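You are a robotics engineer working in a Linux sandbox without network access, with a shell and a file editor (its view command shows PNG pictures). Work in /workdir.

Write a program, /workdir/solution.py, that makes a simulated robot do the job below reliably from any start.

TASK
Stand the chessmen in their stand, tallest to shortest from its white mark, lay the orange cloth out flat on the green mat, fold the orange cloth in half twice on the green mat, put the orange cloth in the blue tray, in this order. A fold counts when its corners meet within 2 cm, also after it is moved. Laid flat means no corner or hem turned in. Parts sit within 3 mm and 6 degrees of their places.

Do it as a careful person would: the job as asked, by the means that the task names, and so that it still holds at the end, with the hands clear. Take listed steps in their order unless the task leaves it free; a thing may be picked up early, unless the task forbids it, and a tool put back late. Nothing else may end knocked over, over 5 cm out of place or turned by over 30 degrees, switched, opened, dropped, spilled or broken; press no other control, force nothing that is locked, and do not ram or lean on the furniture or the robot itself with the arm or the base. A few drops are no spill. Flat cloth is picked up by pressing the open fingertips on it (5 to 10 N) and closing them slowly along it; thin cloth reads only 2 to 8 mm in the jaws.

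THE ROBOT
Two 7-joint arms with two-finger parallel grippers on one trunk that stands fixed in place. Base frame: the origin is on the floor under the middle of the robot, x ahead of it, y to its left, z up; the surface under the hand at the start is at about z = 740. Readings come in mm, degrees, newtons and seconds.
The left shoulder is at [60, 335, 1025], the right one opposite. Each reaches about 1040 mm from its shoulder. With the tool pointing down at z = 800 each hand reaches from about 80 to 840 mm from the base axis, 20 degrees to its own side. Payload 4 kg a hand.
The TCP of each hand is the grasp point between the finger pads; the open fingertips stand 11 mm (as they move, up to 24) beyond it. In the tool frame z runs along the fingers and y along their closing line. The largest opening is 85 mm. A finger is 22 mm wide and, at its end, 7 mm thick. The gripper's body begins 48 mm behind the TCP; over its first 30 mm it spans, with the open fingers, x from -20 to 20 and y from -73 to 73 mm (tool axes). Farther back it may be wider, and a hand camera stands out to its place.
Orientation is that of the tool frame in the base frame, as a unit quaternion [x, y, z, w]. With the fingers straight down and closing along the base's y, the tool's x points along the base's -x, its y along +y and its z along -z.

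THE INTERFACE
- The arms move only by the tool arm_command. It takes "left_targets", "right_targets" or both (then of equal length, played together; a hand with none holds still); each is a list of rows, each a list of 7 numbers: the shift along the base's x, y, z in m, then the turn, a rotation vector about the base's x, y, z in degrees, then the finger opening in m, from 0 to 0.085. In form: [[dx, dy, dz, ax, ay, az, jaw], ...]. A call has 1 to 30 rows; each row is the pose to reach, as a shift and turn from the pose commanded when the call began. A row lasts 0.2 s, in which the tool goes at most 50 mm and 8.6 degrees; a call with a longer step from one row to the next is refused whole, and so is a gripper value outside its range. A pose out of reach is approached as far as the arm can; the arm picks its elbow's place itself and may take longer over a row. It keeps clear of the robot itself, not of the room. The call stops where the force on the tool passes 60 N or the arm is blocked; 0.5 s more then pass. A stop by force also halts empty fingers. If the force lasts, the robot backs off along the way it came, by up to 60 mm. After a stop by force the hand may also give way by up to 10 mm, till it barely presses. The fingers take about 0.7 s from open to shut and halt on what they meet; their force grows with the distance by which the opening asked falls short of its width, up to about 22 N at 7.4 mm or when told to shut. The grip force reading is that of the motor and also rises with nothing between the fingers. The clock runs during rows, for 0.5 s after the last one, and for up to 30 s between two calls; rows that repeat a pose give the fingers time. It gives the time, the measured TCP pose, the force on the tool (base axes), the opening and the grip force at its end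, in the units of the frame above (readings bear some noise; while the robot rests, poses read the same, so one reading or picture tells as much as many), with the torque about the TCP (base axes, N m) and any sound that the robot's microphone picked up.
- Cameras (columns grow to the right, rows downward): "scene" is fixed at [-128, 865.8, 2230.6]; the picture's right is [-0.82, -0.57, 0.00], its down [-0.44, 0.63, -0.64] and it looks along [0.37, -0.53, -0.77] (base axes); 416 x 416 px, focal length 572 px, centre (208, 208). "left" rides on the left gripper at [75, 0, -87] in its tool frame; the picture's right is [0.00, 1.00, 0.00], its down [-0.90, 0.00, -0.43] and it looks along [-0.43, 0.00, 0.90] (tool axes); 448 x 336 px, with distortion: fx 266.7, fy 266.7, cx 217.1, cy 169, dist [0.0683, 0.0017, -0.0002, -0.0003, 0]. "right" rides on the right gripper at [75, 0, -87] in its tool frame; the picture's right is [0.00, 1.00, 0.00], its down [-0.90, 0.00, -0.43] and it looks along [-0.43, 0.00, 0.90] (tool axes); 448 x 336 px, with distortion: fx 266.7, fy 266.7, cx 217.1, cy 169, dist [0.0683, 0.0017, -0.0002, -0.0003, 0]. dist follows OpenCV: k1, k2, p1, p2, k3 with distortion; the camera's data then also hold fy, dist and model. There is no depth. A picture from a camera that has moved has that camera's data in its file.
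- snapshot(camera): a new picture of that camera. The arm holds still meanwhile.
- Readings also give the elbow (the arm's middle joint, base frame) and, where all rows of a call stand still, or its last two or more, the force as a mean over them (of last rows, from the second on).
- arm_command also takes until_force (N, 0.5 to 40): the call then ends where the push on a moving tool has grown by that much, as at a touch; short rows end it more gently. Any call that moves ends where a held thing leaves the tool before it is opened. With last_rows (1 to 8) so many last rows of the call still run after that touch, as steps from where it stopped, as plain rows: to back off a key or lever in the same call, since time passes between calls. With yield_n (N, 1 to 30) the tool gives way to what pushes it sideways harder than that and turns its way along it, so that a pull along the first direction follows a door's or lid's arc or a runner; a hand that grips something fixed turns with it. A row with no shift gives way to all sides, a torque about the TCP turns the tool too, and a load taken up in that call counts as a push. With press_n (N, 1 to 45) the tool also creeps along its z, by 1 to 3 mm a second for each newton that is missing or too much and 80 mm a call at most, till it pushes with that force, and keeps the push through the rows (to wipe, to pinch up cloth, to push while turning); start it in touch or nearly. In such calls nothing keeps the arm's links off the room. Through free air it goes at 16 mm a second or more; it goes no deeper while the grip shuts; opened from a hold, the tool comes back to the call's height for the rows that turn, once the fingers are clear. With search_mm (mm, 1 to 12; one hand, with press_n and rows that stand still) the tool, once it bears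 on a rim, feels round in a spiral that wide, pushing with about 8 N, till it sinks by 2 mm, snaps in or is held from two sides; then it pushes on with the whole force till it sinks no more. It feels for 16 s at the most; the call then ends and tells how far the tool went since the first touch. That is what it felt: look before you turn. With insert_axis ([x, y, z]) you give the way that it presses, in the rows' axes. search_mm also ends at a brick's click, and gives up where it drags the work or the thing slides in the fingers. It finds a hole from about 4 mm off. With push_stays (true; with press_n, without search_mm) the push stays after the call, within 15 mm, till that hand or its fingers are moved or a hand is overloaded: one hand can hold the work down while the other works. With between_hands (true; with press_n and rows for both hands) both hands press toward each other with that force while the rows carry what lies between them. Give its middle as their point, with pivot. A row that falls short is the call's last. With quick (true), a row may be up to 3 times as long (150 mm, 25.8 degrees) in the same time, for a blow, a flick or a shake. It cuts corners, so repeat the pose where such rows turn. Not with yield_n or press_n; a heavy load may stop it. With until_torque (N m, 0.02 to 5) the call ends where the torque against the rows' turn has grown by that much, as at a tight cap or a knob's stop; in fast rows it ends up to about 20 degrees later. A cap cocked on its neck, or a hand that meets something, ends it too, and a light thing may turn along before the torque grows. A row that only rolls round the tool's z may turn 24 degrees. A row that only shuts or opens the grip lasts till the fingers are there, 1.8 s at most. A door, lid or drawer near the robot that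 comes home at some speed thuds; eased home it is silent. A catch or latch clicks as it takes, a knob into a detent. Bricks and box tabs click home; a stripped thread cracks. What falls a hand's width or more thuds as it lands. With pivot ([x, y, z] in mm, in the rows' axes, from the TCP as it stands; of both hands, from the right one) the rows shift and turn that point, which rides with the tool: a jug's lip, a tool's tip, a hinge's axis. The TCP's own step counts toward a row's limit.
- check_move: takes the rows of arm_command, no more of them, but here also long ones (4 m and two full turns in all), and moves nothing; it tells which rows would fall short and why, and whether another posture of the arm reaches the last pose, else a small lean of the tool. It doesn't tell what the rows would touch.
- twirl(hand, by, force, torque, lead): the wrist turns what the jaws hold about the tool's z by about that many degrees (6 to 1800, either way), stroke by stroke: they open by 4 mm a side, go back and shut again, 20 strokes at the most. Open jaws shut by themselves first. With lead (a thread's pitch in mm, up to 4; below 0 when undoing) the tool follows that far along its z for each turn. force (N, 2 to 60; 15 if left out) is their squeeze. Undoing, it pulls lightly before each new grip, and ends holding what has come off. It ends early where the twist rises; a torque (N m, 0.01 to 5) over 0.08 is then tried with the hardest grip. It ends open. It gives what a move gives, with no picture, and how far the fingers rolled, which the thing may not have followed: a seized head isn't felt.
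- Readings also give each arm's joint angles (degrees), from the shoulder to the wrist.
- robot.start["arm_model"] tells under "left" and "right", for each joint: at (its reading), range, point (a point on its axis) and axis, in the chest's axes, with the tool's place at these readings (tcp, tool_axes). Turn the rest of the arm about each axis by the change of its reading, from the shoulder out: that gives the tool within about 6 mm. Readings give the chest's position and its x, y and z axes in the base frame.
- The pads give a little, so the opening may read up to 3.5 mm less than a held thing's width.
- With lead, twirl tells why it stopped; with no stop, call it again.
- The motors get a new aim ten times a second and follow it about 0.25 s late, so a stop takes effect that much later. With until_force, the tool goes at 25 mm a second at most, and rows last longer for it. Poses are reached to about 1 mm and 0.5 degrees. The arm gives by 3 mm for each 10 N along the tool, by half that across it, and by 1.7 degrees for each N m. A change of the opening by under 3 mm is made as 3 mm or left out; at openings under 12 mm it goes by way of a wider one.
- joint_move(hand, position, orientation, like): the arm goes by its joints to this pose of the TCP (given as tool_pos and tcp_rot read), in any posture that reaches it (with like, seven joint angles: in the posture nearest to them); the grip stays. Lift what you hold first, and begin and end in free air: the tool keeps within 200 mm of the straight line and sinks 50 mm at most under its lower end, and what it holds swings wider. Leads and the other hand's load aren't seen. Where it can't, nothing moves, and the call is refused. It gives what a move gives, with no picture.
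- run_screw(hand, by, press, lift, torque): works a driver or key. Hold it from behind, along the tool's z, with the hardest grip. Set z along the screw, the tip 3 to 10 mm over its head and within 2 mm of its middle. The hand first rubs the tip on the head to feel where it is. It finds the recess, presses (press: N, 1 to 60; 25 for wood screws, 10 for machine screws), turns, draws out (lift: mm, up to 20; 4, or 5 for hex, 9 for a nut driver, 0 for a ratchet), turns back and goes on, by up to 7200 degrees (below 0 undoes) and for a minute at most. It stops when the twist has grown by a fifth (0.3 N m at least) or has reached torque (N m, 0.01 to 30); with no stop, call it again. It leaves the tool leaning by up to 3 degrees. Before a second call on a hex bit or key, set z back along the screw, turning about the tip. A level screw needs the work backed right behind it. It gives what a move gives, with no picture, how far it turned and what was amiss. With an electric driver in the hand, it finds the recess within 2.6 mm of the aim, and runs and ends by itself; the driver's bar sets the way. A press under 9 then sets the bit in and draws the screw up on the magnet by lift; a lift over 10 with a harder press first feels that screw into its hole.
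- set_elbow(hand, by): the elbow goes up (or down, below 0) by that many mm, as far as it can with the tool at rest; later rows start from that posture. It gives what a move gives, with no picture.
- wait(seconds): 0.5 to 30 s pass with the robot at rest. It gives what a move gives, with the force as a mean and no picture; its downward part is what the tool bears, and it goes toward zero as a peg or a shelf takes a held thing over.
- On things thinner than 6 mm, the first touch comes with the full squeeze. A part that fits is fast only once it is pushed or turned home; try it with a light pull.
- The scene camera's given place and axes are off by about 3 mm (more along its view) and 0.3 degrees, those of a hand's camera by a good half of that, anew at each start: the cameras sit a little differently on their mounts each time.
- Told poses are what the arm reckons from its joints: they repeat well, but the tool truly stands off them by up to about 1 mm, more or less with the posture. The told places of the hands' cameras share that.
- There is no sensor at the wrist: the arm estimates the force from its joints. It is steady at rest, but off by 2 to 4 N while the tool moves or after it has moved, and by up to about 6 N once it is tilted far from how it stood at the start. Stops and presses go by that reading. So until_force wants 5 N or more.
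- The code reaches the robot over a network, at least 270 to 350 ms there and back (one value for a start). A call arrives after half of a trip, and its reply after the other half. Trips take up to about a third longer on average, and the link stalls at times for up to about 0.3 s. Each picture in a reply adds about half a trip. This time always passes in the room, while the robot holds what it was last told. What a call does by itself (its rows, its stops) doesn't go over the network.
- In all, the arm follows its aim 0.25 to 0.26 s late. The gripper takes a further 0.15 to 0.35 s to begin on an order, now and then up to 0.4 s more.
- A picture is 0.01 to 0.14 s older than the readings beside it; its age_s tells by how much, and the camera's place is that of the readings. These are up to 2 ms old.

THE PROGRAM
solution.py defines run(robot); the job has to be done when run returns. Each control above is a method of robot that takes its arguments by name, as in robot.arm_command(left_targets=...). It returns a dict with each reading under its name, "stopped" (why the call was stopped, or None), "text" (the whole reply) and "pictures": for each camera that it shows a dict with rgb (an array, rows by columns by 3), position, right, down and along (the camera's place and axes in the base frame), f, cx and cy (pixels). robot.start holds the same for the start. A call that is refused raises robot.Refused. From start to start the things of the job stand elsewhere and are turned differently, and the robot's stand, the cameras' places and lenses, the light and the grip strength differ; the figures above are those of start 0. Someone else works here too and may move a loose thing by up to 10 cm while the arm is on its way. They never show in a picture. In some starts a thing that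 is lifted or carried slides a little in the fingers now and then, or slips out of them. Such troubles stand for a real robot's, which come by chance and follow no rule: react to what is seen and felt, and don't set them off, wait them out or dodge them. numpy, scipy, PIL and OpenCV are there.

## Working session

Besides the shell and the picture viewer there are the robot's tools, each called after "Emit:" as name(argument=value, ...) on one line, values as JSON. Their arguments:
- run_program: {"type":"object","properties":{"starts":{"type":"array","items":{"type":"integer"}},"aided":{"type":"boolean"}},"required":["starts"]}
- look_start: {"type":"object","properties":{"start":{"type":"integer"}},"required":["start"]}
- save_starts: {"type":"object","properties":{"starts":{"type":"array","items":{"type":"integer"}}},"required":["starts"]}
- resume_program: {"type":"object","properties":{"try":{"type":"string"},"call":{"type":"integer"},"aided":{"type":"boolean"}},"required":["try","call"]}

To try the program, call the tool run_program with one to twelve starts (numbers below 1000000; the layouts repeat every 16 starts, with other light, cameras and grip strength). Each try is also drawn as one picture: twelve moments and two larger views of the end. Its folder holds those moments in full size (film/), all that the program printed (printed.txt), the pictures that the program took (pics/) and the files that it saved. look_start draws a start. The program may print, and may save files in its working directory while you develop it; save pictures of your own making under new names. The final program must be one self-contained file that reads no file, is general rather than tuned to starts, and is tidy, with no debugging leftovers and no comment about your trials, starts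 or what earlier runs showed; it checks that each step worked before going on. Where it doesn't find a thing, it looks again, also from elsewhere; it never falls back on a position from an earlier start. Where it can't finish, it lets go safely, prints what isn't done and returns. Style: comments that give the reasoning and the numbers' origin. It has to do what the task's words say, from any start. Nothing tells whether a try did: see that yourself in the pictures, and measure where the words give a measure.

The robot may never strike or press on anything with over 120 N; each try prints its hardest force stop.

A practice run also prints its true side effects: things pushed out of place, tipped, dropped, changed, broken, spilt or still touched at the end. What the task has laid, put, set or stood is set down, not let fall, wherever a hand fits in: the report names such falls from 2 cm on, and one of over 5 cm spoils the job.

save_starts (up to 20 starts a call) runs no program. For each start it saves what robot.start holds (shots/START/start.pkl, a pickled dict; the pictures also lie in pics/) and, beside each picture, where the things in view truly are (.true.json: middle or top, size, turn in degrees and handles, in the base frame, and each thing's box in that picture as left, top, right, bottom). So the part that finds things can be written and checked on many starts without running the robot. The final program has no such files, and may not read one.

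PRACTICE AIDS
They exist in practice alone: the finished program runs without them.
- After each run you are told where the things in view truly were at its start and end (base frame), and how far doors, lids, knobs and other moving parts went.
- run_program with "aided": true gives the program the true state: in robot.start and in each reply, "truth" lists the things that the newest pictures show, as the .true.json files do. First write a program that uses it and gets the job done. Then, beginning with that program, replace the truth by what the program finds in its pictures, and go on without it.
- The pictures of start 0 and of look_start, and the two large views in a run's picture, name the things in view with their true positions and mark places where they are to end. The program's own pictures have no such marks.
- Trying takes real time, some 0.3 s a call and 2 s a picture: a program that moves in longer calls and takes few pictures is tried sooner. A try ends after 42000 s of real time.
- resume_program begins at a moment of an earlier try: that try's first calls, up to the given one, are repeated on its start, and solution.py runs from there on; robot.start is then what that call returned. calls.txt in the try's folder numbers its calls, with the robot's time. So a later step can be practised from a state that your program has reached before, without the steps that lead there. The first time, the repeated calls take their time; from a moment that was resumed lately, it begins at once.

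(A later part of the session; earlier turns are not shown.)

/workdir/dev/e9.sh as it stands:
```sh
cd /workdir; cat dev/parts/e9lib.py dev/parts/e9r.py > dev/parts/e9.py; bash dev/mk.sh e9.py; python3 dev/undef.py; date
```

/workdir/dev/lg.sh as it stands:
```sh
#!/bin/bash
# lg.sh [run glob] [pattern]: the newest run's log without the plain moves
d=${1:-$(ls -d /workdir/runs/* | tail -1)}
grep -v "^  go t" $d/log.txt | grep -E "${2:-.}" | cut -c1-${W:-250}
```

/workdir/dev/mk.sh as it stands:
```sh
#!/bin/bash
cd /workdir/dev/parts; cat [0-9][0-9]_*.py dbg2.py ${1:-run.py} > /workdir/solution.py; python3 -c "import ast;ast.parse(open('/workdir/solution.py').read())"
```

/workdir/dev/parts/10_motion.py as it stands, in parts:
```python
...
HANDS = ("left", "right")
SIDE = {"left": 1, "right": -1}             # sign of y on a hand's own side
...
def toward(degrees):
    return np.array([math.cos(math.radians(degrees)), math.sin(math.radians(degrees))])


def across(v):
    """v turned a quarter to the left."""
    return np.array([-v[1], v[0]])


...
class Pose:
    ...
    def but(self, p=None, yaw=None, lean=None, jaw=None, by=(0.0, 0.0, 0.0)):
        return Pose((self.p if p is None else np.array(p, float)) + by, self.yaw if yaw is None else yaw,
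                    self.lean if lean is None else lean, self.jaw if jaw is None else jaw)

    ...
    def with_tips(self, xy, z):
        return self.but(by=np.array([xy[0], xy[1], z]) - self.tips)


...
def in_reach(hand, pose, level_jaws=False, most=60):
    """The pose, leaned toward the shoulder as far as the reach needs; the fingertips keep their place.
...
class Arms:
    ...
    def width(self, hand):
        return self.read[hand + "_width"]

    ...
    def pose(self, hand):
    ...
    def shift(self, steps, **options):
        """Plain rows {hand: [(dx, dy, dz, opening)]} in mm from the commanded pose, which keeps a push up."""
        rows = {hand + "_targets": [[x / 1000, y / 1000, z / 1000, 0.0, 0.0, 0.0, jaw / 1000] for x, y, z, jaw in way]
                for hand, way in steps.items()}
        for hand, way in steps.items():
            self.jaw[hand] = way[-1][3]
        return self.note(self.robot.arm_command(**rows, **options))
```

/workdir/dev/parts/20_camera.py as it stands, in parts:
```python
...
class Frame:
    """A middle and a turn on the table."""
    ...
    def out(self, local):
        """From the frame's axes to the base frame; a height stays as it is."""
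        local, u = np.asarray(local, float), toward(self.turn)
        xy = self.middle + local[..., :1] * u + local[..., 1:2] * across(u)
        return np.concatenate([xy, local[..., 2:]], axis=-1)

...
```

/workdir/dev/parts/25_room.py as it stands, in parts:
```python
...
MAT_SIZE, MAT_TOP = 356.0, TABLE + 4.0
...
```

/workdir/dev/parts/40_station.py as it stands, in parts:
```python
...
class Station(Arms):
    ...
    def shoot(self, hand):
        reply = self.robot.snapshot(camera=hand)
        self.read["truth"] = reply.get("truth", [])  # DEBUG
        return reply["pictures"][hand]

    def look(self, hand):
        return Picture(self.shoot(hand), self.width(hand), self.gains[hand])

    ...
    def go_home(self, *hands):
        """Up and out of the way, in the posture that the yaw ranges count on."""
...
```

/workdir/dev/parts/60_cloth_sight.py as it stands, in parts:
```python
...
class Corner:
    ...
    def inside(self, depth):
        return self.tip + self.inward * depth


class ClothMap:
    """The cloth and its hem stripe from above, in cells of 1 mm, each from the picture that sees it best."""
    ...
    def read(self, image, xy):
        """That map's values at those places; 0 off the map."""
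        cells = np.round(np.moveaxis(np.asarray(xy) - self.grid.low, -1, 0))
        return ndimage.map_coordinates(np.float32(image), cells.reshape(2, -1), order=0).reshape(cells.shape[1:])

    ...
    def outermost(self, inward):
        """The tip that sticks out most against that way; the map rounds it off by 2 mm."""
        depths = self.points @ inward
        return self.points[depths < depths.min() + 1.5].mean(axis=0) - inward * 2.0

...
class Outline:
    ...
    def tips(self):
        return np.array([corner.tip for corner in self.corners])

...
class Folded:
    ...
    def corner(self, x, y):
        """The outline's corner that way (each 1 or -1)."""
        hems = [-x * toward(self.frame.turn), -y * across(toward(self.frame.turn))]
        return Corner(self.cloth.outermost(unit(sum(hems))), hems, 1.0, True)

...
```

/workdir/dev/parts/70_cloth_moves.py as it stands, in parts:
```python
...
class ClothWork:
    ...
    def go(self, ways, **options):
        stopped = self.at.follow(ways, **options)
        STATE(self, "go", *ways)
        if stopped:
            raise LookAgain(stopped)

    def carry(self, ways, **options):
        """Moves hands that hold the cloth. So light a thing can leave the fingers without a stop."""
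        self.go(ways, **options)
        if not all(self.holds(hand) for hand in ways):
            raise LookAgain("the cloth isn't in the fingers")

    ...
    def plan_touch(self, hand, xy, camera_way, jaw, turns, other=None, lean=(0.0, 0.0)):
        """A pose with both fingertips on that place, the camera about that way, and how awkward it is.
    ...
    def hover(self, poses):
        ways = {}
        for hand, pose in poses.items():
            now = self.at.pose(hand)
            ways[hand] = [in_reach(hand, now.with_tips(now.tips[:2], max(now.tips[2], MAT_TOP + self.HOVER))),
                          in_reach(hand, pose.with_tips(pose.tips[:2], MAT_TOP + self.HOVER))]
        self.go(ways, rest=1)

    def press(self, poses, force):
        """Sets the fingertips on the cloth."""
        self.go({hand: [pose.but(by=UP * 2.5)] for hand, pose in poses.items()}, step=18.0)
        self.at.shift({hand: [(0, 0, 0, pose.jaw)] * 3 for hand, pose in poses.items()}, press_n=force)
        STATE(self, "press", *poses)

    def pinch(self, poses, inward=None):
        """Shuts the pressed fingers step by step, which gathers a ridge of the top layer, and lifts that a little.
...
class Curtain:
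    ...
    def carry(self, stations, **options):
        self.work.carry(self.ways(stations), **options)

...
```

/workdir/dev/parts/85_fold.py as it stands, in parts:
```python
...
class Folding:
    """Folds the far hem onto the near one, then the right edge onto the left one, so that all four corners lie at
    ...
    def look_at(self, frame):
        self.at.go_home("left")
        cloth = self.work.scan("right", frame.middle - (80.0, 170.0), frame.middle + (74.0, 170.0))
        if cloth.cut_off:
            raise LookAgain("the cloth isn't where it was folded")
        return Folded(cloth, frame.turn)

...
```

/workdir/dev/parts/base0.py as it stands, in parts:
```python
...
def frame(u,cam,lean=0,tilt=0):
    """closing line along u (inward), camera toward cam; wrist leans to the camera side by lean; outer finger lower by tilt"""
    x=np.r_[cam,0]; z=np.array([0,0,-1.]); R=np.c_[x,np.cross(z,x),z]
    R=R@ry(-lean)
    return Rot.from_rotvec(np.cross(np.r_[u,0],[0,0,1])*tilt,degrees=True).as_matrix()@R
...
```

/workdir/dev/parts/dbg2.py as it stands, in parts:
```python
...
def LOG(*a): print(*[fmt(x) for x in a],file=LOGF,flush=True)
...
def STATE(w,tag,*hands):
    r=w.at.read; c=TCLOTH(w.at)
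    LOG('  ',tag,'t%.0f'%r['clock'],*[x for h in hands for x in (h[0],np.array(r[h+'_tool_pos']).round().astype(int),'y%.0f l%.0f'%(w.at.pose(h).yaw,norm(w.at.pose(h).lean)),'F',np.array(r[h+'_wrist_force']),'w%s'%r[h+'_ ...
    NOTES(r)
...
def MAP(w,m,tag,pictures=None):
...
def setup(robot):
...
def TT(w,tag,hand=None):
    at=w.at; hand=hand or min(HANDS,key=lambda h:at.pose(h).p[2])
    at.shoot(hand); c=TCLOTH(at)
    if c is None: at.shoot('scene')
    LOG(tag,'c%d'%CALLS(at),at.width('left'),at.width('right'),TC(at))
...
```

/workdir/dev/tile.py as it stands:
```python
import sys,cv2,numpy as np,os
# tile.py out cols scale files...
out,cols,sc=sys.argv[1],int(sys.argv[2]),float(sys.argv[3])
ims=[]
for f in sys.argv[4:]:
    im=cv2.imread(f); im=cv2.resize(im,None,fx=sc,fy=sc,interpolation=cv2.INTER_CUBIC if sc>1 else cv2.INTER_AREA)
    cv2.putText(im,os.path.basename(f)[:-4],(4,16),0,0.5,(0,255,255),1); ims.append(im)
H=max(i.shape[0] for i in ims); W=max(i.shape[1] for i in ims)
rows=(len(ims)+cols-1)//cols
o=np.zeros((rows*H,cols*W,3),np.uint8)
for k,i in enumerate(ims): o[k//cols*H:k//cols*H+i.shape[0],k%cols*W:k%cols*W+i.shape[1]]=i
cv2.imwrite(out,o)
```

```bash
cd /workdir; cat dev/parts/80_spread.py dev/parts/40_station.py dev/parts/25_room.py
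```

```text
# ---- Step 2: laying the cloth out

class Spreading:
    """Opens the cloth in three lays, each of which bares what the next one holds. Drawn by a corner, it lies as a
    kite. Hung from that corner and a point beside the kite's tail, it lies doubled askew, so that a whole hem sticks
    out. Hung from that hem, it is a plain curtain."""
    INSET = 32.0                            # from a corner's tip to where both fingers just stand on the cloth
    ASKEW = {turn: abs(turn) / 15.0 for turn in (0, 15, -15, 30, -30, 45, -45)}     # from square across a corner
    EITHER_WAY = {**ASKEW, **{turn + 180: cost + 0.5 for turn, cost in ASKEW.items()}}

    def __init__(self, work):
        self.work, self.at = work, work.at

    def plan_corner(self, corner):
        return self.work.plan_touch("right", corner.inside(self.INSET), corner.inward, self.work.PINCH_JAW,
                                    self.EITHER_WAY)

    def choose_corner(self, cloth):
        """The surest corner in reach, else a point of the rim that sticks out."""
        holds, points = cloth.corners()[:6], cloth.points
        for angle in range(0, 360, 30):
            reach = (points - points.mean(axis=0)) @ toward(angle)
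            tip = points[reach > reach.max() - 3.0].mean(axis=0)
            inward = heading(points[np.linalg.norm(points - tip, axis=1) < 70.0].mean(axis=0) - tip)
            holds.append(Corner(tip, [toward(inward - 45.0), toward(inward + 45.0)], 0.15 + reach.max() / 1000, False))
        return max(holds, key=lambda hold: hold.score - self.plan_corner(hold)[1] / 15.0)

    def part_layers(self, corner):
        """A pinch takes all the corners that lie on each other. So the top one is first drawn off the others."""
        shift = -corner.inward * 55.0
        if not self.work.is_free(corner.tip + shift):
            return corner
        self.work.slide("right", corner.inside(28.0), shift)
        return Corner(corner.tip + shift, corner.hems, corner.score, True)

    def take(self, corner):
        """Pinches a corner with the right hand, where a close look finds it."""
        work = self.work
        for _ in range(2):
            pose, cost = self.plan_corner(corner)
            if cost > 12.0:
                raise LookAgain("there is no room at the corner")
            work.hover({"right": pose})
            close = ClothMap([self.at.look("right")], corner.tip - 90.0, corner.tip + 90.0)
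            MAP(work, close, "close")
            if not close.read(close.cloth, corner.inside(self.INSET) + [(0, 0), (6, 6), (-6, -6)]).any():
                raise LookAgain("the cloth isn't where it was")
            alike = [other for other in close.corners() if other.score > SURE
                     and norm(other.tip - corner.tip) < 35.0 and other.inward @ corner.inward > 0.7]
            alike.sort(key=lambda other: norm(other.tip - corner.tip))
            moved, corner = (norm(alike[0].tip - corner.tip), alike[0]) if alike else (0.0, corner)
            if moved < 15.0:
                break
        pose, _ = self.plan_corner(corner)
        work.hover({"right": pose})
        work.pinch({"right": pose})
        return corner

    def kite(self, corner):
        """Lifts the cloth by that corner and draws it along the mat's diagonal. Gives the outline of the kite,
        which the right hand still holds."""
        work, mat = self.work, self.at.mat
        corner = self.take(corner)
        now = self.at.pose("right")
        yaw = -225.0 if toward(now.yaw) @ corner.inward > 0 else -45.0       # either way the cloth trails straight
        start, end = mat.out([(-130.0, 130.0), (165.0, -165.0)])
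        # 400 mm is the cloth's diagonal, less what the fingers hold.
        rise = [work.carrying("right", now.tips[:2], height, now.yaw) for height in (100.0, 200.0, 300.0, 400.0)]
        work.carry({"right": rise + [work.carrying("right", start, 400.0, yaw)]}, rest=3)
        work.carry({"right": [work.carrying("right", start + (end - start) * part, 360.0 - 325.0 * part, yaw)
                              for part in (0.0, 0.33, 0.66, 1.0)]}, step=30.0)
        LOG("kite")
        return Outline(work.scan("left", mat.middle - (175.0, 205.0), mat.middle + (130.0, 205.0)))

    def open_up(self, cloth, layered):
        """The first two lays. A short kite wasn't held by a corner, but its tail is one: it gets a second go."""
        self.at.go_home("left")
        corner = self.choose_corner(cloth)
        kite = self.kite(self.part_layers(corner) if layered else corner)
        held = self.at.pose("right").tips[:2]
        if kite.corners and np.linalg.norm(kite.points - held, axis=1).max() < 290.0:
            self.at.go_home("left")
            self.work.let_go(np.zeros(2))
            kite = self.kite(max(kite.corners, key=lambda corner: norm(corner.tip - held)))
        self.double(kite)

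    def double(self, kite):
        """Takes the kite's hem up to 135 mm from its tail too, and lays it so that the bared hem faces the robot."""
        work, mat, held = self.work, self.at.mat, self.at.pose("right").tips[:2]
        tail, plans = np.argmax(np.linalg.norm(kite.points - held, axis=1)), []
        # A hold on the near side leaves the smaller part on top, where it shows.
        for side, cost in ((1, 0.0), (-1, 1.5)):
            shown = kite.hem[(tail + side * np.arange(135)) % len(kite.hem)].sum()
            place = kite.points[(tail + side * max(shown, 100)) % len(kite.hem)]
            way = unit(held - place)
            pose, awkward = work.plan_touch("left", kite.foothold(place + way * self.INSET, 22.0), way, work.PINCH_JAW,
                                            self.ASKEW)
            plans.append((cost + awkward + (135 - shown) / 20.0, pose))
        cost, pose = min(plans, key=lambda plan: plan[0])
        LOG("double", [plan[0] for plan in plans])
        if cost > 20.0:
            raise LookAgain("there is no room beside the right hand")
        work.hover({"left": pose})
        work.pinch({"left": pose})
        # Turned by 25 degrees, the doubled cloth keeps off the tray and the stand. It hangs about 220 mm deep.
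        lane, curtain = Frame(mat.out((55.0, -25.0)), mat.turn + 25.0), Curtain(work, 8.0)
        curtain.hang(lane.out((-190.0, 0.0)), lane.turn + 90.0, 320.0)
        curtain.carry([(lane.out((x, 0.0)), height, lane.turn + 90.0) for x, height in
                       ((-240.0, 270.0), (-235.0, 245.0), (-165.0, 180.0), (-80.0, 100.0), (-20.0, 30.0), (0.0, 8.0))],
                      step=30.0, rest=1)
        work.let_go(toward(lane.turn), 30.0)

    def plan_hem(self, outline):
        """The best hem for both hands, or None: their poses and lean, the way to lay it (1 is away from the robot),
        and which of them are at a corner. Under 150 mm apart, the hands' cameras would meet."""
        work, best = self.work, (170.0, None)
        for first, last, merit in outline.stretches(150.0):
            for way, ends in ((1.0, (first, last)), (-1.0, (last, first))):
                line = outline.points[ends[0]] - outline.points[ends[1]]
                lean, turn = max(215.0 - norm(line), 0.0) / 3.5, abs(wrap(heading(line) - 90.0))
                if turn > 100.0:
                    continue
                poses, worth = {}, merit - turn / 6.0 + 8.0 * way
                for hand, end in zip(HANDS, ends):
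                    place, inward = outline.points[end], outline.inward[end]
                    poses[hand], cost = work.plan_hem_hold(hand, place, inward, -SIDE[hand] * line, lean,
                                                           poses.get("left") or self.at.home("right"))
                    worth -= 8.0 * cost
                LOG("   hem", outline.points[list(ends)], merit, worth)
                if worth > best[0]:
                    best = (worth, (poses, lean, way, outline.to_corner[list(ends)] < outline.HOLD + 10.0))
        return best[1]

    def lay(self, poses, lean, way, at_corner):
        """Lays the cloth with its other face up: then the pinched hem ends on top and springs open, not underneath."""
        work, mat = self.work, self.at.mat
        work.hover(poses)
        work.pinch(poses)
        curtain, full = Curtain(work, lean), CLOTH_SIDE - 2 * Outline.HOLD
        # A little to the near right of the mat's middle, the folds have more room beside the leaflet and the stand.
        lane = Frame(mat.out((-7.0, -7.0)), mat.turn + 90.0 - 90.0 * way)
        aside = (full - curtain.span) / 2 * (int(at_corner[0]) - int(at_corner[1]))
        curtain.hang(lane.out((-180.0, aside * way)), mat.turn + 90.0, min(curtain.span + 60.0, full + 3.0))
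        LOG("lay", way > 0, curtain.span, at_corner)
        # 250 to 270 mm hang below the fingers. The lower hem brushes the mat first, which turns it back, not under.
        curtain.carry([(lane.out((x, aside * way)), height, mat.turn + 90.0) for x, height in
                       ((-180.0, 280.0), (-100.0, 215.0), (-6.0, 135.0), (78.0, 35.0), (100.0, 6.0))], step=30.0, rest=1)
        work.let_go(toward(lane.turn))

    def is_flat(self, outline, slack=0.0):
        """Every side has its full length and shows its stripe all along, and the mat shows all around."""
        return (len(outline.corners) == 4 and (~outline.hem).sum() <= 3 * slack and outline.cloth.openness > 0.955 - slack / 400
                and outline.sides.min() > CLOTH_SIDE - 7.0 - slack and self.at.past_mat(outline.points).max() < -8.0)

    def smooth(self, outline):
        """Corners that were pinched stay curled up: presses them down, drawing them outward a little."""
        for hand, corners in zip(HANDS, (outline.corners[:2], outline.corners[2:])):
            self.at.go_home(OTHER[hand])
            for corner in corners:
                self.work.slide(hand, corner.inside(24.0), -corner.inward * 5.0)

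    def run(self):
        """Gives the flat cloth's outline."""
        cloth, smoothed, poor_lays = None, False, 0
        for turn in range(20):
            try:
                cloth = cloth or self.work.find_cloth(turn)
                outline = Outline(cloth)
                LOG("OUTLINE", cloth.openness, outline.corners and outline.sides, (~outline.hem).sum())
                if smoothed and self.is_flat(outline):
                    return outline
                # Hem lays that leave the cloth half shut have held two layers.
                poor_lays *= cloth.openness < 0.6
                smoothed = not smoothed and self.is_flat(outline, 10.0)
                hem = not smoothed and poor_lays < 2 and self.plan_hem(outline)
                if smoothed:
                    self.smooth(outline)
                elif hem:
                    poor_lays += 1
                    self.lay(*hem)
                else:
                    layered, poor_lays = poor_lays >= 2, 0
                    self.open_up(cloth, layered)
                cloth = self.work.scan_mat()
            except LookAgain as why:
                LOG("LOOK AGAIN", why)
                self.work.put_down()
                cloth = None
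        raise GiveUp("the cloth doesn't lie flat on the mat")


# ---- The robot at its table

class LookAgain(Exception):
    """Things aren't as they were last seen."""


class Station(Arms):
    """The arms with their cameras, and what stays put around them: the mat and the leaflet."""
    POSTURE = [-30.0, 28.0, -55.0, 95.0, 25.0, 72.0, 115.0]        # elbow outward and up; both arms read alike
    VIEWS = {"left": ((370, 300, 15), (580, 300, 15), (520, 150, 90), (520, 380, 90)),         # x, y, yaw
             "right": ((620, -300, -10), (560, -40, 0), (370, -60, 0), (370, -280, -10))}

    def __init__(self, robot):
        super().__init__(robot)
        self.gains, self.mat, self.leaflet = {}, None, None

    def shoot(self, hand):
        reply = self.robot.snapshot(camera=hand)
        self.read["truth"] = reply.get("truth", [])  # DEBUG
        return reply["pictures"][hand]

    def look(self, hand):
        return Picture(self.shoot(hand), self.width(hand), self.gains[hand])

    def survey(self, hand, turn=0, views=None):
        """Wide views from over the hand's side of the table; each further turn takes them from other places."""
        shift = toward(100.0 * turn) * min(turn, 2) * 25.0
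        shots = []
        for x, y, yaw in views or self.VIEWS[hand]:
            xy = np.array([x, y]) + shift
            pose = Pose((*xy, 1060.0), np.clip(yaw, *yaw_range(hand, xy)), jaw=self.jaw[hand])
            self.move(hand, in_reach(hand, pose))
            shots.append(self.shoot(hand))
        if hand not in self.gains:
            self.gains[hand] = white_balance(shots)
        return [Picture(shot, self.width(hand), self.gains[hand]) for shot in shots]

    def get_bearings(self):
        self.go_home(*HANDS)
        for turn in range(3):
            pictures = self.survey("right", turn)
            self.go_home("right")
            pictures += self.survey("left", turn)
            self.mat, self.leaflet = find_flat(pictures, green, MAT_TOP, MAT_SIZE), find_leaflet(pictures)
            LOG("mat", self.mat and (self.mat.middle, self.mat.turn), "leaflet", self.leaflet and (self.leaflet.middle, self.leaflet.turn))
            if self.mat is not None:
                return
        raise GiveUp("the green mat isn't in view")

    def past_mat(self, xy):
        """How far beyond the mat's edge that is; below 0 on the mat."""
        return np.abs(self.mat.within(xy)).max(axis=-1) - MAT_SIZE / 2

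    def ground(self, xy):
        return np.where(self.past_mat(xy) < 0, MAT_TOP, TABLE)

    def on_leaflet(self, xy):
        """Whether a place lies behind the leaflet's foot, where its printed chessmen would seem to be."""
        if self.leaflet is None:
            return False
        ahead, along = self.leaflet.within(xy)
        return ahead > -6.0 and abs(along) < LEAFLET_WIDTH / 2 + ahead

    def home(self, hand):
        return Pose((380.0, 420.0 * SIDE[hand], 1040.0), 50.0 * SIDE[hand], jaw=self.jaw[hand])

    def go_home(self, *hands):
        """Up and out of the way, in the posture that the yaw ranges count on."""
        for hand in hands:
            now, home = self.pose(hand), self.home(hand)
            if norm(now.p - home.p) < 5.0 and abs(now.yaw - home.yaw) < 5.0:
                continue
            if now.p[2] < 950:
                self.move(hand, in_reach(hand, now.but(p=(*now.p[:2], 960.0))))
            try:
                self.note(self.robot.joint_move(hand=hand, position=list(home.p), like=self.POSTURE,
                                                orientation=list(Rotation.from_matrix(home.axes).as_quat())))
            except self.robot.Refused as error:
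                LOG("joint_move refused", error)
                self.move(hand, home)


# ---- What else is on the table

MAT_SIZE, MAT_TOP = 356.0, TABLE + 4.0
LEAFLET_WIDTH, LEAFLET_HEIGHT, LEAFLET_SLOPE = 420.0, 265.0, 70.0


def paper(rgb):
    r, g, b = np.moveaxis(rgb, -1, 0)
    return ramp((r - b) / (r + 12), 0.025, 0.055) * ramp(b, 100, 120)       # cream: warmer than the table


def find_flat(pictures, colour, z, size):
    """The frame of a square thing of that colour and size, its first axis within 45 degrees of x; or None."""
    grid = Grid(*WORK_AREA, 6.0)
    rough, match = find_rectangle(grid.mean(pictures, colour, z), grid, (size, size), np.arange(-45.0, 45.0, 3.0))
    if match < 0.45:
        return None
    ways = np.repeat([toward(angle) for angle in (0, 90, 180, 270)], 20, axis=0)
    edges = ways * size / 2 + ways[:, ::-1] * np.tile(np.linspace(-0.42, 0.42, 20), 4)[:, None] * size
    sides = np.array([np.column_stack([edges + ways * gap, np.full(len(edges), z)]) for gap in (-3.0, 3.0)])
    shares = [colour(picture.soft) for picture in pictures]

    def contrast(values):
        read = [p.sample(Frame(values[:2], values[2]).out(sides), share, p.free) for p, share in zip(pictures, shares)]
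        return sum(((share[0] - share[1]) * free.min(axis=0)).sum() for share, free in read)

    found, _ = climb(contrast, (*rough.middle, rough.turn), (4.0, 4.0, 1.6))
    return Frame(found[:2], found[2])


def largest(mask):
    labels, count = ndimage.label(mask)
    return labels == 1 + np.argmax(np.bincount(labels.ravel(), minlength=2)[1:])


def find_leaflet(pictures):
    """The middle of the leaflet's foot, with the first axis pointing away from the robot; or None.
    The foot is a line as long as the leaflet is wide, with paper behind it and none in front."""
    grid = Grid(*WORK_AREA, 4.0)
    sheet, best = grid.mean(pictures, paper, TABLE), (None, 0.15)
    offsets = np.moveaxis(np.mgrid[-56:57, -56:57], 0, -1) * grid.step
    for turn in range(-30, 31, 2):
        ahead, along = np.moveaxis(Frame((0, 0), turn).within(offsets), -1, 0)
        behind, before = [(np.abs(ahead - middle) <= half) & (np.abs(along) < LEAFLET_WIDTH / 2)
                          for middle, half in ((10, 5), (-22, 25))]
        match = cv2.filter2D(sheet, -1, np.float32(behind / behind.sum() - before / before.sum()),
                             borderType=cv2.BORDER_CONSTANT)
        cell = np.unravel_index(np.argmax(match), match.shape)
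        if match[cell] > best[1]:
            best = (Frame(grid.place(cell), turn), match[cell])
    return best[0]


def leaflet_points(leaflet):
    if leaflet is None:
        return np.zeros((0, 3))
    rise, along = np.meshgrid(np.arange(0.0, LEAFLET_HEIGHT + 1, 13.0), np.linspace(-0.52, 0.52, 30) * LEAFLET_WIDTH)
    return leaflet.out(np.stack([rise / math.tan(math.radians(LEAFLET_SLOPE)), along, TABLE + rise], -1).reshape(-1, 3))


def clearance(pose, points):
    """The least gap between the hand and those points; below 0 where it would meet them."""
    if not len(points):
        return math.inf
    x, y, z = ((points - pose.p) @ pose.axes).T
    back, half = tip_length(pose.jaw) - z, pose.jaw / 2
    # Half widths of the fingers, their links, the gripper's body and the wrist, going back from the fingertips.
    steps = (0.0, 25.0, 45.0, 60.0, 100.0, 130.0)
    gripper = np.array([np.abs(x) - np.interp(back, steps, (11, 11, 20, 20, 38, 50)),
                        np.abs(y) - np.interp(back, steps, (half + 8, half + 14, half + 32, half + 45, 73, 50)), -back])
    camera = np.array([np.abs(x - 60.0) - 40.0, np.abs(y) - 35.0, np.abs(z + 100.0) - 30.0])
    return min(float((np.linalg.norm(np.maximum(box, 0.0), axis=0) + np.minimum(box.max(axis=0), 0.0)).min())
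               for box in (gripper, camera))
```

```bash
cd /workdir; cat > dev/parts/e9r.py <<'EOF'
def foldz(w,half,inset=30.0,jaw=46.0):
    at=w.at; u=toward(half.frame.turn); v=across(u)
    K,B=half.corner(-1,-1),half.corner(1,-1)
    at.go_home('right')
    near,cost=w.plan_touch('left',K.inside(inset),-K.inward,jaw,{0:0.0}); LOG('near',near.tips,near.lean,cost)
    w.hover({'left':near}); w.press({'left':near},8.0); TT(w,'PRESSED','left')
    at.shift({'left':[(0,0,0,j) for j in (38.0,30.0,22.0,14.0,0.0,0.0,0.0)]},press_n=8.0); TT(w,'SHUT','left')
    at.shift({'left':[(0,0,z,0.0) for z in (3.0,3.0,6.0,10.0,10.0)]}); TT(w,'LIFTED','left')
    now=at.pose('left'); w.go({'left':[now.but(lean=-u*18).with_tips(now.tips[:2],now.tips[2])]})
    far,cost=w.plan_touch('right',B.tip-u*14+v*16,u,50.0,{0:0.0},None,u*12); LOG('far',far.tips,far.lean,cost)
    w.go({'right':[in_reach('right',far.but(by=(30.0,-150.0,170.0)))]})
    w.hover({'right':far})
    close=ClothMap([at.look('right')],B.tip-(60,60),B.tip+(60,90)); MAP(w,close,'close')
    tip=close.outermost(B.inward); LOG('B',B.tip,tip)
    far,cost=w.plan_touch('right',tip-u*14+v*16,u,50.0,{0:0.0},None,u*12); LOG('far',far.tips,far.lean,cost)
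    w.hover({'right':far}); w.pinch({'right':far}); TT(w,'PINCHED B','right')
    L=254.0; poses={h:at.pose(h) for h in HANDS}
    x={'left':K.tip[0]+41,'right':K.tip[0]+135}; y0=K.tip[1]+50
    def way(pts): return {h:[in_reach(h,poses[h].with_tips((x[h],y0+s),MAT_TOP+z)) for s,z in pts] for h in HANDS}
    w.carry(way([(-20,60),(30,150),(30,230),(-20,L+30)]),step=25.0,rest=1)
    w.carry(way([(-85,L+15)]),step=20.0,rest=4); TT(w,'HANG','right'); at.shoot('scene')
    w.carry(way([(-10,L-5),(40,L-35),(100,L-93),(160,L-152)]),step=20.0,rest=1); TT(w,'HALF','right')
    w.carry(way([(120,95),(80,72)]),step=20.0,rest=1); TT(w,'BACK','right'); at.shoot('left')
    w.carry(way([(55,40),(41,10)]),step=15.0,rest=1); TT(w,'DOWN','left')
    at.shift({h:[(0,0,0,40.0)]*3+[(0,0,z,40.0) for z in (10,30,60,90)] for h in HANDS}); TT(w,'LET GO','left')
    w.go({h:[in_reach(h,at.pose(h).but(by=(0.0,120.0*SIDE[h],80.0)))] for h in HANDS})
    return Frame((K.tip[0]+74,y0+74),0.0)
def run(robot):
    at,w=setup(robot); f=Folding(w)
    half=f.look_at(Frame(at.mat.out((-40.0,-7.0)),0.0))
    f.look_at(foldz(w,half))
EOF
bash dev/e9.sh
```

```text
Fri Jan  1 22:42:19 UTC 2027
```

Emit:
resume_program(try="063_start58", call=276, aided=true)

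```text
start 58: the program crashed; ended at 597 s after 18 calls; force stops 0; side effects: polishing cloth is still touched; picture: runs/076_start58/film.png
truly, at the start (base frame, mm): walnut display stand middle [637.0, 287.0, 750.0], turned -81.0 degrees; brass king middle [475.0, 137.0, 780.0], turned -68.0 degrees; brass queen middle [476.0, 380.0, 775.0], turned 122.0 degrees; brass bishop middle [550.0, 230.0, 770.0], turned -24.0 degrees; brass rook middle [550.0, 143.0, 765.0], turned 138.0 degrees; brass pawn middle [481.0, 196.0, 761.0], turned 138.0 degrees; brass pawn middle [460.0, 331.0, 761.0], turned -12.0 degrees; orange cloth middle [835.0, -335.0, 758.0], its own corners [[755.0, -291.0, 749.0], [752.0, -386.0, 751.0], [935.0, -331.0, 741.0], [875.0, -206.0, 741.0]], 35% lying open; green mat top [612.0, -80.0, 744.0], turned 90.0 degrees; blue tray top [556.0, -390.0, 744.0], turned 85.0 degrees; blue tray middle [556.0, -390.0, 752.0], turned -95.0 degrees
truly, at the end (base frame, mm): walnut display stand middle [637.0, 288.0, 750.0], turned -82.0 degrees; brass king middle [622.0, 392.0, 792.0], turned -52.0 degrees; brass queen middle [628.0, 350.0, 787.0], turned 142.0 degrees; brass bishop middle [634.0, 309.0, 782.0], turned -4.0 degrees; brass rook middle [640.0, 267.0, 777.0], turned 157.0 degrees; brass pawn middle [646.0, 226.0, 773.0], turned 155.0 degrees; brass pawn middle [652.0, 184.0, 773.0], turned 4.0 degrees; orange cloth middle [564.0, -97.0, 747.0], its own corners [[503.0, -240.0, 745.0], [487.0, 45.0, 745.0], [484.0, 41.0, 746.0], [498.0, -240.0, 754.0]], 51% lying open; green mat top [612.0, -80.0, 744.0], turned 90.0 degrees; blue tray top [556.0, -390.0, 744.0], turned 85.0 degrees; blue tray middle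 [556.0, -390.0, 752.0], turned -95.0 degrees
Traceback (most recent call last):
  File "solution.py", line 2174, in run
    f.look_at(foldz(w,half))
              ~~~~~^^^^^^^^
  File "solution.py", line 2154, in foldz
    w.go({'right':[in_reach('right',far.but(by=(30.0,-150.0,170.0)))]})
    ~~~~^^^^^^^^^^^^^^^^^^^^^^^^^^^^^^^^^^^^^^^^^^^^^^^^^^^^^^^^^^^^^^^
  File "solution.py", line 1419, in go
    raise LookAgain(stopped)
<run_path>.LookAgain: stopped in row 1 (left hand): the held thing left the tool; the commanded pose is now the measured one
```

```bash
cd /workdir; d=$(ls -d runs/* | tail -1); echo $d; ls $d/pics | tr '\n' ' '; W=260 dev/lg.sh "" "^[A-Za-z]|>|lifted"
```

```text
runs/076_start58
324_right.json 324_right.png 325_scene.json 325_scene.png 327_right.json 327_right.png 328_right.json 328_right.png 330_right.json 330_right.png 336_left.json 336_left.png 338_left.json 338_left.png 340_left.json 340_left.png setup [612.00 -80.00] [556. -390.] -5.00 901
MAP 1 scan t569 open 0.51 [[[498 -239] 0.99 F e4] [[498 61] 0.99 F e1]] | [[[501 -237 747] [497 60 745] [497 61 747] [498 -235 756]] 758.00 0.53]
near [519.8 -216.1 744. ] [0. 0.] 0.00
PRESSED c582 46.80 85.20 [[[501 -238 747] [497 60 745] [497 61 747] [498 -237 752]] top 758.00 max 299.03 pairs 3.16]
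SHUT c591 4.80 85.20 [[[505 -242 745] [487 45 745] [484 41 746] [500 -244 749]] top 764.00 max 289.29 pairs 5.39]
LIFTED c593 0.00 85.20 [[[504 -240 745] [487 45 745] [484 41 746] [497 -239 750]] top 761.00 max 285.51 pairs 7.07]
far [631.3 -220.4 744. ] [12. 0.] 1.20
 > stopped in row 1 (left hand): the held thing left the tool; the commanded pose is now the measured one
```

```bash
cd /workdir; d=$(ls -d runs/* | tail -1); python3 dev/tile.py dev/v.png 3 1.0 $d/pics/336_left.png $d/pics/338_left.png $d/pics/340_left.png; cat $d/log.txt | cut -c1-200 | tail -12
```

```text
MAP 1 scan t569 open 0.51 [[[498 -239] 0.99 F e4] [[498 61] 0.99 F e1]] | [[[501 -237 747] [497 60 745] [497 61 747] [498 -235 756]] 758.00 0.53]
near [519.8 -216.1 744. ] [0. 0.] 0.00
  go t578 l [519 -216 861] y45 l2 F [-0.9 0.1 -1.8] w46.0
  go t581 l [520 -216 768] y45 l0 F [0.5 -0.3 -1.3] w46.4
  press t582 l [521 -216 768] y45 l0 F [0.3 1.8 7.8] w46.8
PRESSED c582 46.80 85.20 [[[501 -238 747] [497 60 745] [497 61 747] [498 -237 752]] top 758.00 max 299.03 pairs 3.16]
SHUT c591 4.80 85.20 [[[505 -242 745] [487 45 745] [484 41 746] [500 -244 749]] top 764.00 max 289.29 pairs 5.39]
LIFTED c593 0.00 85.20 [[[504 -240 745] [487 45 745] [484 41 746] [497 -239 750]] top 761.00 max 285.51 pairs 7.07]
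  go t596 l [512 -215 774] y45 l18 F [0.3 -1.6 -0.7] w0.0
far [631.3 -220.4 744. ] [12. 0.] 1.20
  go t597 r [393 -418 1035] y-56 l0 F [-0.6 -0.7 1.1] w50.4
 > stopped in row 1 (left hand): the held thing left the tool; the commanded pose is now the measured one
```

View /workdir/dev/v.png

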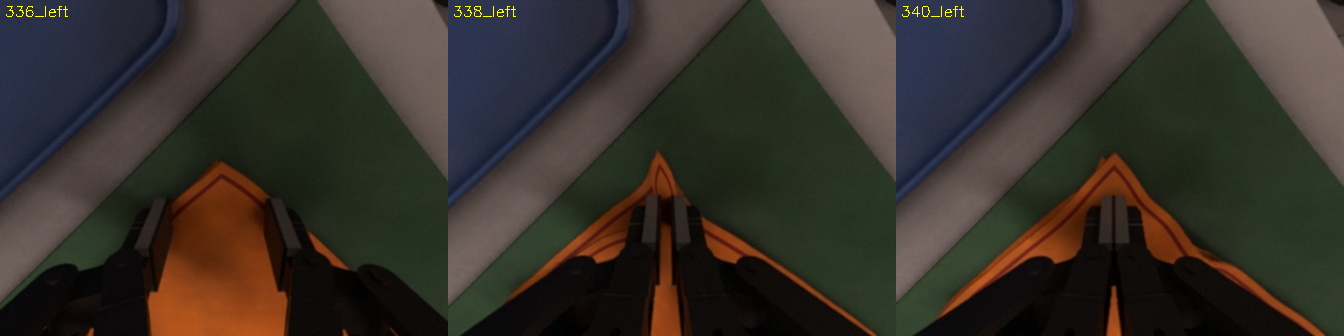

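```bash
cd /workdir; python3 - <<'EOF'
import re
s=open('dev/parts/e9r.py').read()
a=s.index("    w.hover({'left':near}); w.press"); b=s.index("    now=at.pose('left')")
s=s[:a]+"""    w.hover({'left':near}); w.press({'left':near},7.0)
    at.shift({'left':[(0,0,0,j) for j in (40.0,28.0,14.0,0.0,0.0,0.0)]},press_n=7.0); STATE(w,'shut','left'); LOG('grip',at.read['left_finger_force'])
    for z in (1.5,1.5,3,4,10):
        at.shift({'left':[(0,0,z,0.0)]*2}); STATE(w,'up','left'); LOG('grip',at.read['left_finger_force'],at.width('left'))
    TT(w,'LIFTED','left')
"""+s[b:]
s=s.replace("inset=30.0,jaw=46.0","inset=33.0,jaw=50.0")
open('dev/parts/e9r.py','w').write(s)
EOF
bash dev/e9.sh
```

```text
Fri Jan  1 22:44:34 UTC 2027
```

Emit:
resume_program(try="063_start58", call=276, aided=true)

```text
start 58: the program crashed; ended at 653 s after 47 calls; force stops 0; side effects: none; picture: runs/077_start58/film.png
truly, at the start (base frame, mm): walnut display stand middle [637.0, 287.0, 750.0], turned -81.0 degrees; brass king middle [475.0, 137.0, 780.0], turned -68.0 degrees; brass queen middle [476.0, 380.0, 775.0], turned 122.0 degrees; brass bishop middle [550.0, 230.0, 770.0], turned -24.0 degrees; brass rook middle [550.0, 143.0, 765.0], turned 138.0 degrees; brass pawn middle [481.0, 196.0, 761.0], turned 138.0 degrees; brass pawn middle [460.0, 331.0, 761.0], turned -12.0 degrees; orange cloth middle [835.0, -335.0, 758.0], its own corners [[755.0, -291.0, 749.0], [752.0, -386.0, 751.0], [935.0, -331.0, 741.0], [875.0, -206.0, 741.0]], 35% lying open; green mat top [612.0, -80.0, 744.0], turned 90.0 degrees; blue tray top [556.0, -390.0, 744.0], turned 85.0 degrees; blue tray middle [556.0, -390.0, 752.0], turned -95.0 degrees
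truly, at the end (base frame, mm): walnut display stand middle [637.0, 288.0, 750.0], turned -82.0 degrees; brass king middle [622.0, 392.0, 792.0], turned -52.0 degrees; brass queen middle [628.0, 350.0, 787.0], turned 142.0 degrees; brass bishop middle [634.0, 309.0, 782.0], turned -4.0 degrees; brass rook middle [640.0, 267.0, 777.0], turned 157.0 degrees; brass pawn middle [646.0, 226.0, 773.0], turned 155.0 degrees; brass pawn middle [652.0, 184.0, 773.0], turned 4.0 degrees; orange cloth middle [601.0, -119.0, 753.0], its own corners [[617.0, -98.0, 748.0], [668.0, -235.0, 746.0], [565.0, -198.0, 747.0], [520.0, -170.0, 750.0]], 30% lying open; green mat top [612.0, -80.0, 744.0], turned 90.0 degrees; blue tray top [556.0, -390.0, 744.0], turned 85.0 degrees; blue tray middle [556.0, -390.0, 752.0], turned -95.0 degrees
Traceback (most recent call last):
  File "solution.py", line 2176, in run
    f.look_at(foldz(w,half))
    ~~~~~~~~~^^^^^^^^^^^^^^^
  File "solution.py", line 1788, in look_at
    raise LookAgain("the cloth isn't where it was folded")
<run_path>.LookAgain: the cloth isn't where it was folded
```

```bash
cd /workdir; d=$(ls -d runs/* | tail -1); echo $d; W=230 dev/lg.sh "" "^[A-Za-z]|>|lifted|shut| up" | tail -n +3; python3 dev/tile.py dev/v.png 4 0.8 $(ls $d/pics/*.png | tail -n +6) $(ls $d/map_*.jpg | tail -1)
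```

```text
runs/077_start58
near [522.1 -214. 744. ] [0. 0.] 0.00
  shut t587 l [523 -215 771] y45 l0 F [-0.4 0.7 7.6] w2.4
grip 23.50
  up t588 l [523 -215 771] y45 l0 F [0.1 0. 5.5] w2.4
grip 24.10 2.40
  up t589 l [523 -215 771] y45 l0 F [0.4 -0.4 4.2] w2.4
grip 23.90 2.40
  up t591 l [523 -214 771] y45 l0 F [0. -0.4 0.4] w2.4
grip 23.40 2.40
  up t592 l [522 -214 774] y45 l0 F [0.3 0.2 -1.8] w2.4
grip 24.00 2.40
  up t593 l [522 -213 785] y45 l0 F [-0.8 -0.9 -1.3] w2.4
grip 23.80 2.40
LIFTED c593 2.40 85.20 [[[506 -240 755] [490 49 745] [477 36 745] [502 -235 775]] top 776.00 max 289.44 pairs 18.38]
far [631.3 -220.4 744. ] [12. 0.] 1.20
MAP 2 close t602 open 0.05 [] | [[[506 -240 755] [490 49 745] [476 35 745] [498 -234 771]] 784.00 0.48]
B [645.4 -236.3] [626.2 -241.2]
far [612.1 -225.2 744. ] [12. 0.] 1.20
  lifted t614 r [615 -225 792] y-180 l12 F [-1.5 -0.2 0.3] w13.2
PINCHED B c614 1.90 13.20 [[[508 -256 753] [499 41 745] [485 27 745] [497 -234 771]] top 790.00 max 297.14 pairs 24.60]
 > left hand out of reach, approached as far as the arm can: row 5 (row 5: the arm would meet the other arm; short by 6.0 mm and 0.0 degrees)
 > left hand out of reach, approached as far as the arm can: row 10 (row 10: the arm would meet the other arm; short by 14.0 mm and 1.0 degrees)
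HANG c621 1.90 13.20 [[[595 -327 947] [588 -259 745] [538 -301 768] [514 -285 1006]] top 1030.00 max 91.24 pairs 65.30]
HALF c627 1.90 13.20 [[[626 -83 762] [666 -236 746] [565 -198 747] [515 -48 854]] top 867.00 max 241.13 pairs 116.39]
BACK c630 1.90 13.20 [[[602 -101 748] [667 -235 747] [565 -197 747] [516 -128 825]] top 837.00 max 185.07 pairs 108.85]
DOWN c633 1.90 13.20 [[[617 -98 748] [668 -235 746] [565 -198 747] [515 -166 762]] top 778.00 max 167.84 pairs 112.71]
LET GO c636 40.00 40.00 [[[617 -98 748] [668 -235 746] [565 -198 747] [520 -170 750]] top 780.00 max 161.64 pairs 112.71]
MAP 3 scan t652 open 0.29 [[[564 -145] 0.63  e51] [[628 -157] 0.55  e61] [[519 -171] 0.50  e1] [[565 -195] 0.47  e3] [[659 -209] 0.43  e28]] | [[[617 -98 748] [668 -235 746] [565 -198 747] [520 -170 750]] 780.00 0.30]
```

View /workdir/dev/v.png

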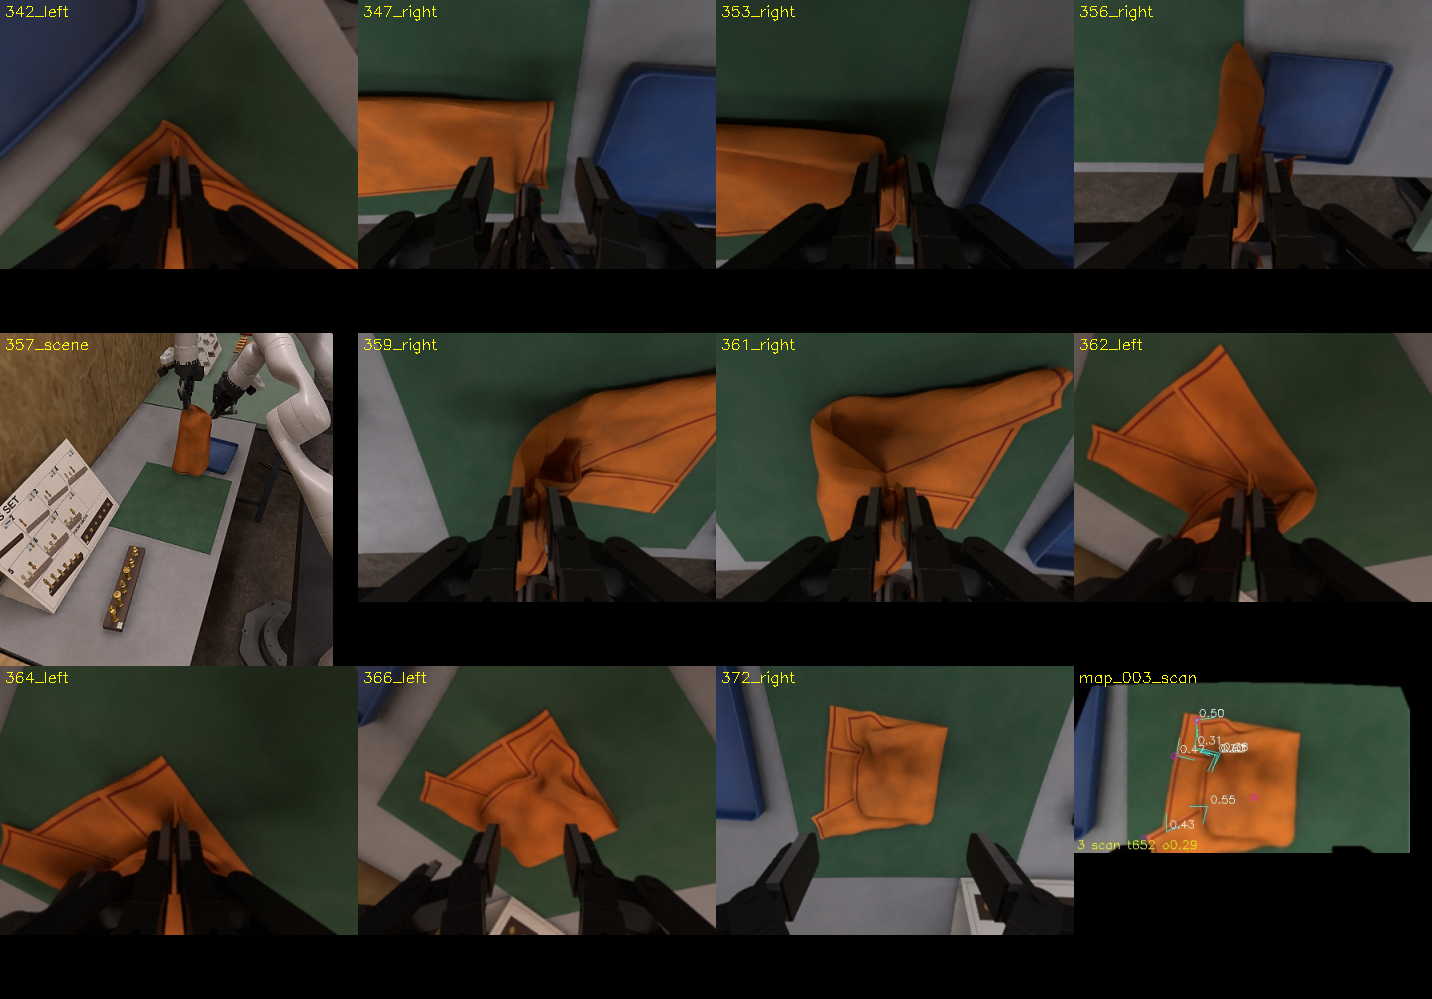

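```bash
cd /workdir; W=230 dev/lg.sh runs/074_start58 "^[A-Za-z]|>|lifted|shut| up" | tail -n +2; d=runs/074_start58; python3 dev/tile.py dev/v.png 4 0.8 $(ls $d/pics/*.png | tail -n +6) $(ls $d/map_*.jpg | tail -1); W=200 dev/lg.sh runs/063_start58 "^UP|^LET"
```

```text
MAP 1 scan t569 open 0.51 [[[498 -239] 0.99 F e4] [[497 60] 0.99 F e0]] | [[[501 -237 747] [497 60 745] [497 61 747] [498 -235 756]] 758.00 0.53]
hem [498.4 -89.3] crease [644.8 -88. ]
BEFORE c581 49.90 50.90 [[[501 -237 747] [497 60 745] [498 61 747] [499 -235 756]] top 756.00 max 298.02 pairs 2.83]
BACK c586 49.90 34.80 [[[501 -237 748] [497 60 745] [499 55 747] [502 -227 757]] top 763.00 max 297.03 pairs 10.05]
HALF c592 27.60 34.80 [[[498 -233 748] [491 49 745] [493 44 747] [496 -216 756]] top 767.00 max 282.09 pairs 17.12]
SHUT c600 6.00 34.80 [[[489 -220 749] [485 39 745] [488 36 747] [487 -202 756]] top 768.00 max 259.03 pairs 18.11]
  lifted t602 l [503 -90 773] y0 l28 F [0.1 0.7 -0.8] w2.9
LOOSE c604 12.00 34.80 [[[489 -220 749] [485 39 745] [487 35 747] [488 -204 756]] top 773.00 max 259.03 pairs 16.03]
FORTH c607 12.00 51.10 [[[489 -220 749] [485 39 745] [487 36 747] [488 -205 755]] top 773.00 max 259.03 pairs 15.03]
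AGAIN c609 3.60 51.10 [[[487 -219 748] [484 38 745] [486 35 747] [486 -197 756]] top 773.00 max 257.02 pairs 22.02]
  lifted t623 r [632 -88 795] y-180 l0 F [-0.2 -1. 0. ] w2.4
PINCHED2 c623 3.10 2.40 [[[501 -219 749] [491 39 745] [497 34 747] [500 -199 756]] top 784.00 max 258.19 pairs 20.02]
UP c626 3.10 2.40 [[[497 -88 763] [499 -76 762] [509 -69 773] [496 -98 784]] top 920.00 max 31.78 pairs 12.21 [[-2 -12 1] [0 0 0] [10 7 11] [-3 -22 22]]]
LET GO c637 30.40 30.00 [[[487 -4 745] [494 2 747] [509 -3 750] [486 -25 745]] top 778.00 max 31.83 pairs 21.02 [[0 0 0] [7 6 2] [22 1 5] [-1 -21 0]]]
MAP 2 scan t652 open 0.26 [[[509 -3] 0.50  e0] [[493 3] 0.49  e1] [[492 1] 0.36 F e3] [[511 1] 0.18  e5]] | [[[487 -4 745] [494 2 747] [509 -3 750] [486 -25 745]] 778.00 0.26]
LET GO c538 30.40 30.40 [[[501 -237 747] [497 60 745] [497 61 747] [498 -235 756]] top 758.00 max 298.03 pairs 3.61]
LET GO2 c594 44.90 44.90 [[[568 -187 750] [497 60 745] [490 55 746] [499 -108 778]] top 782.00 max 257.00 pairs 104.89]
```

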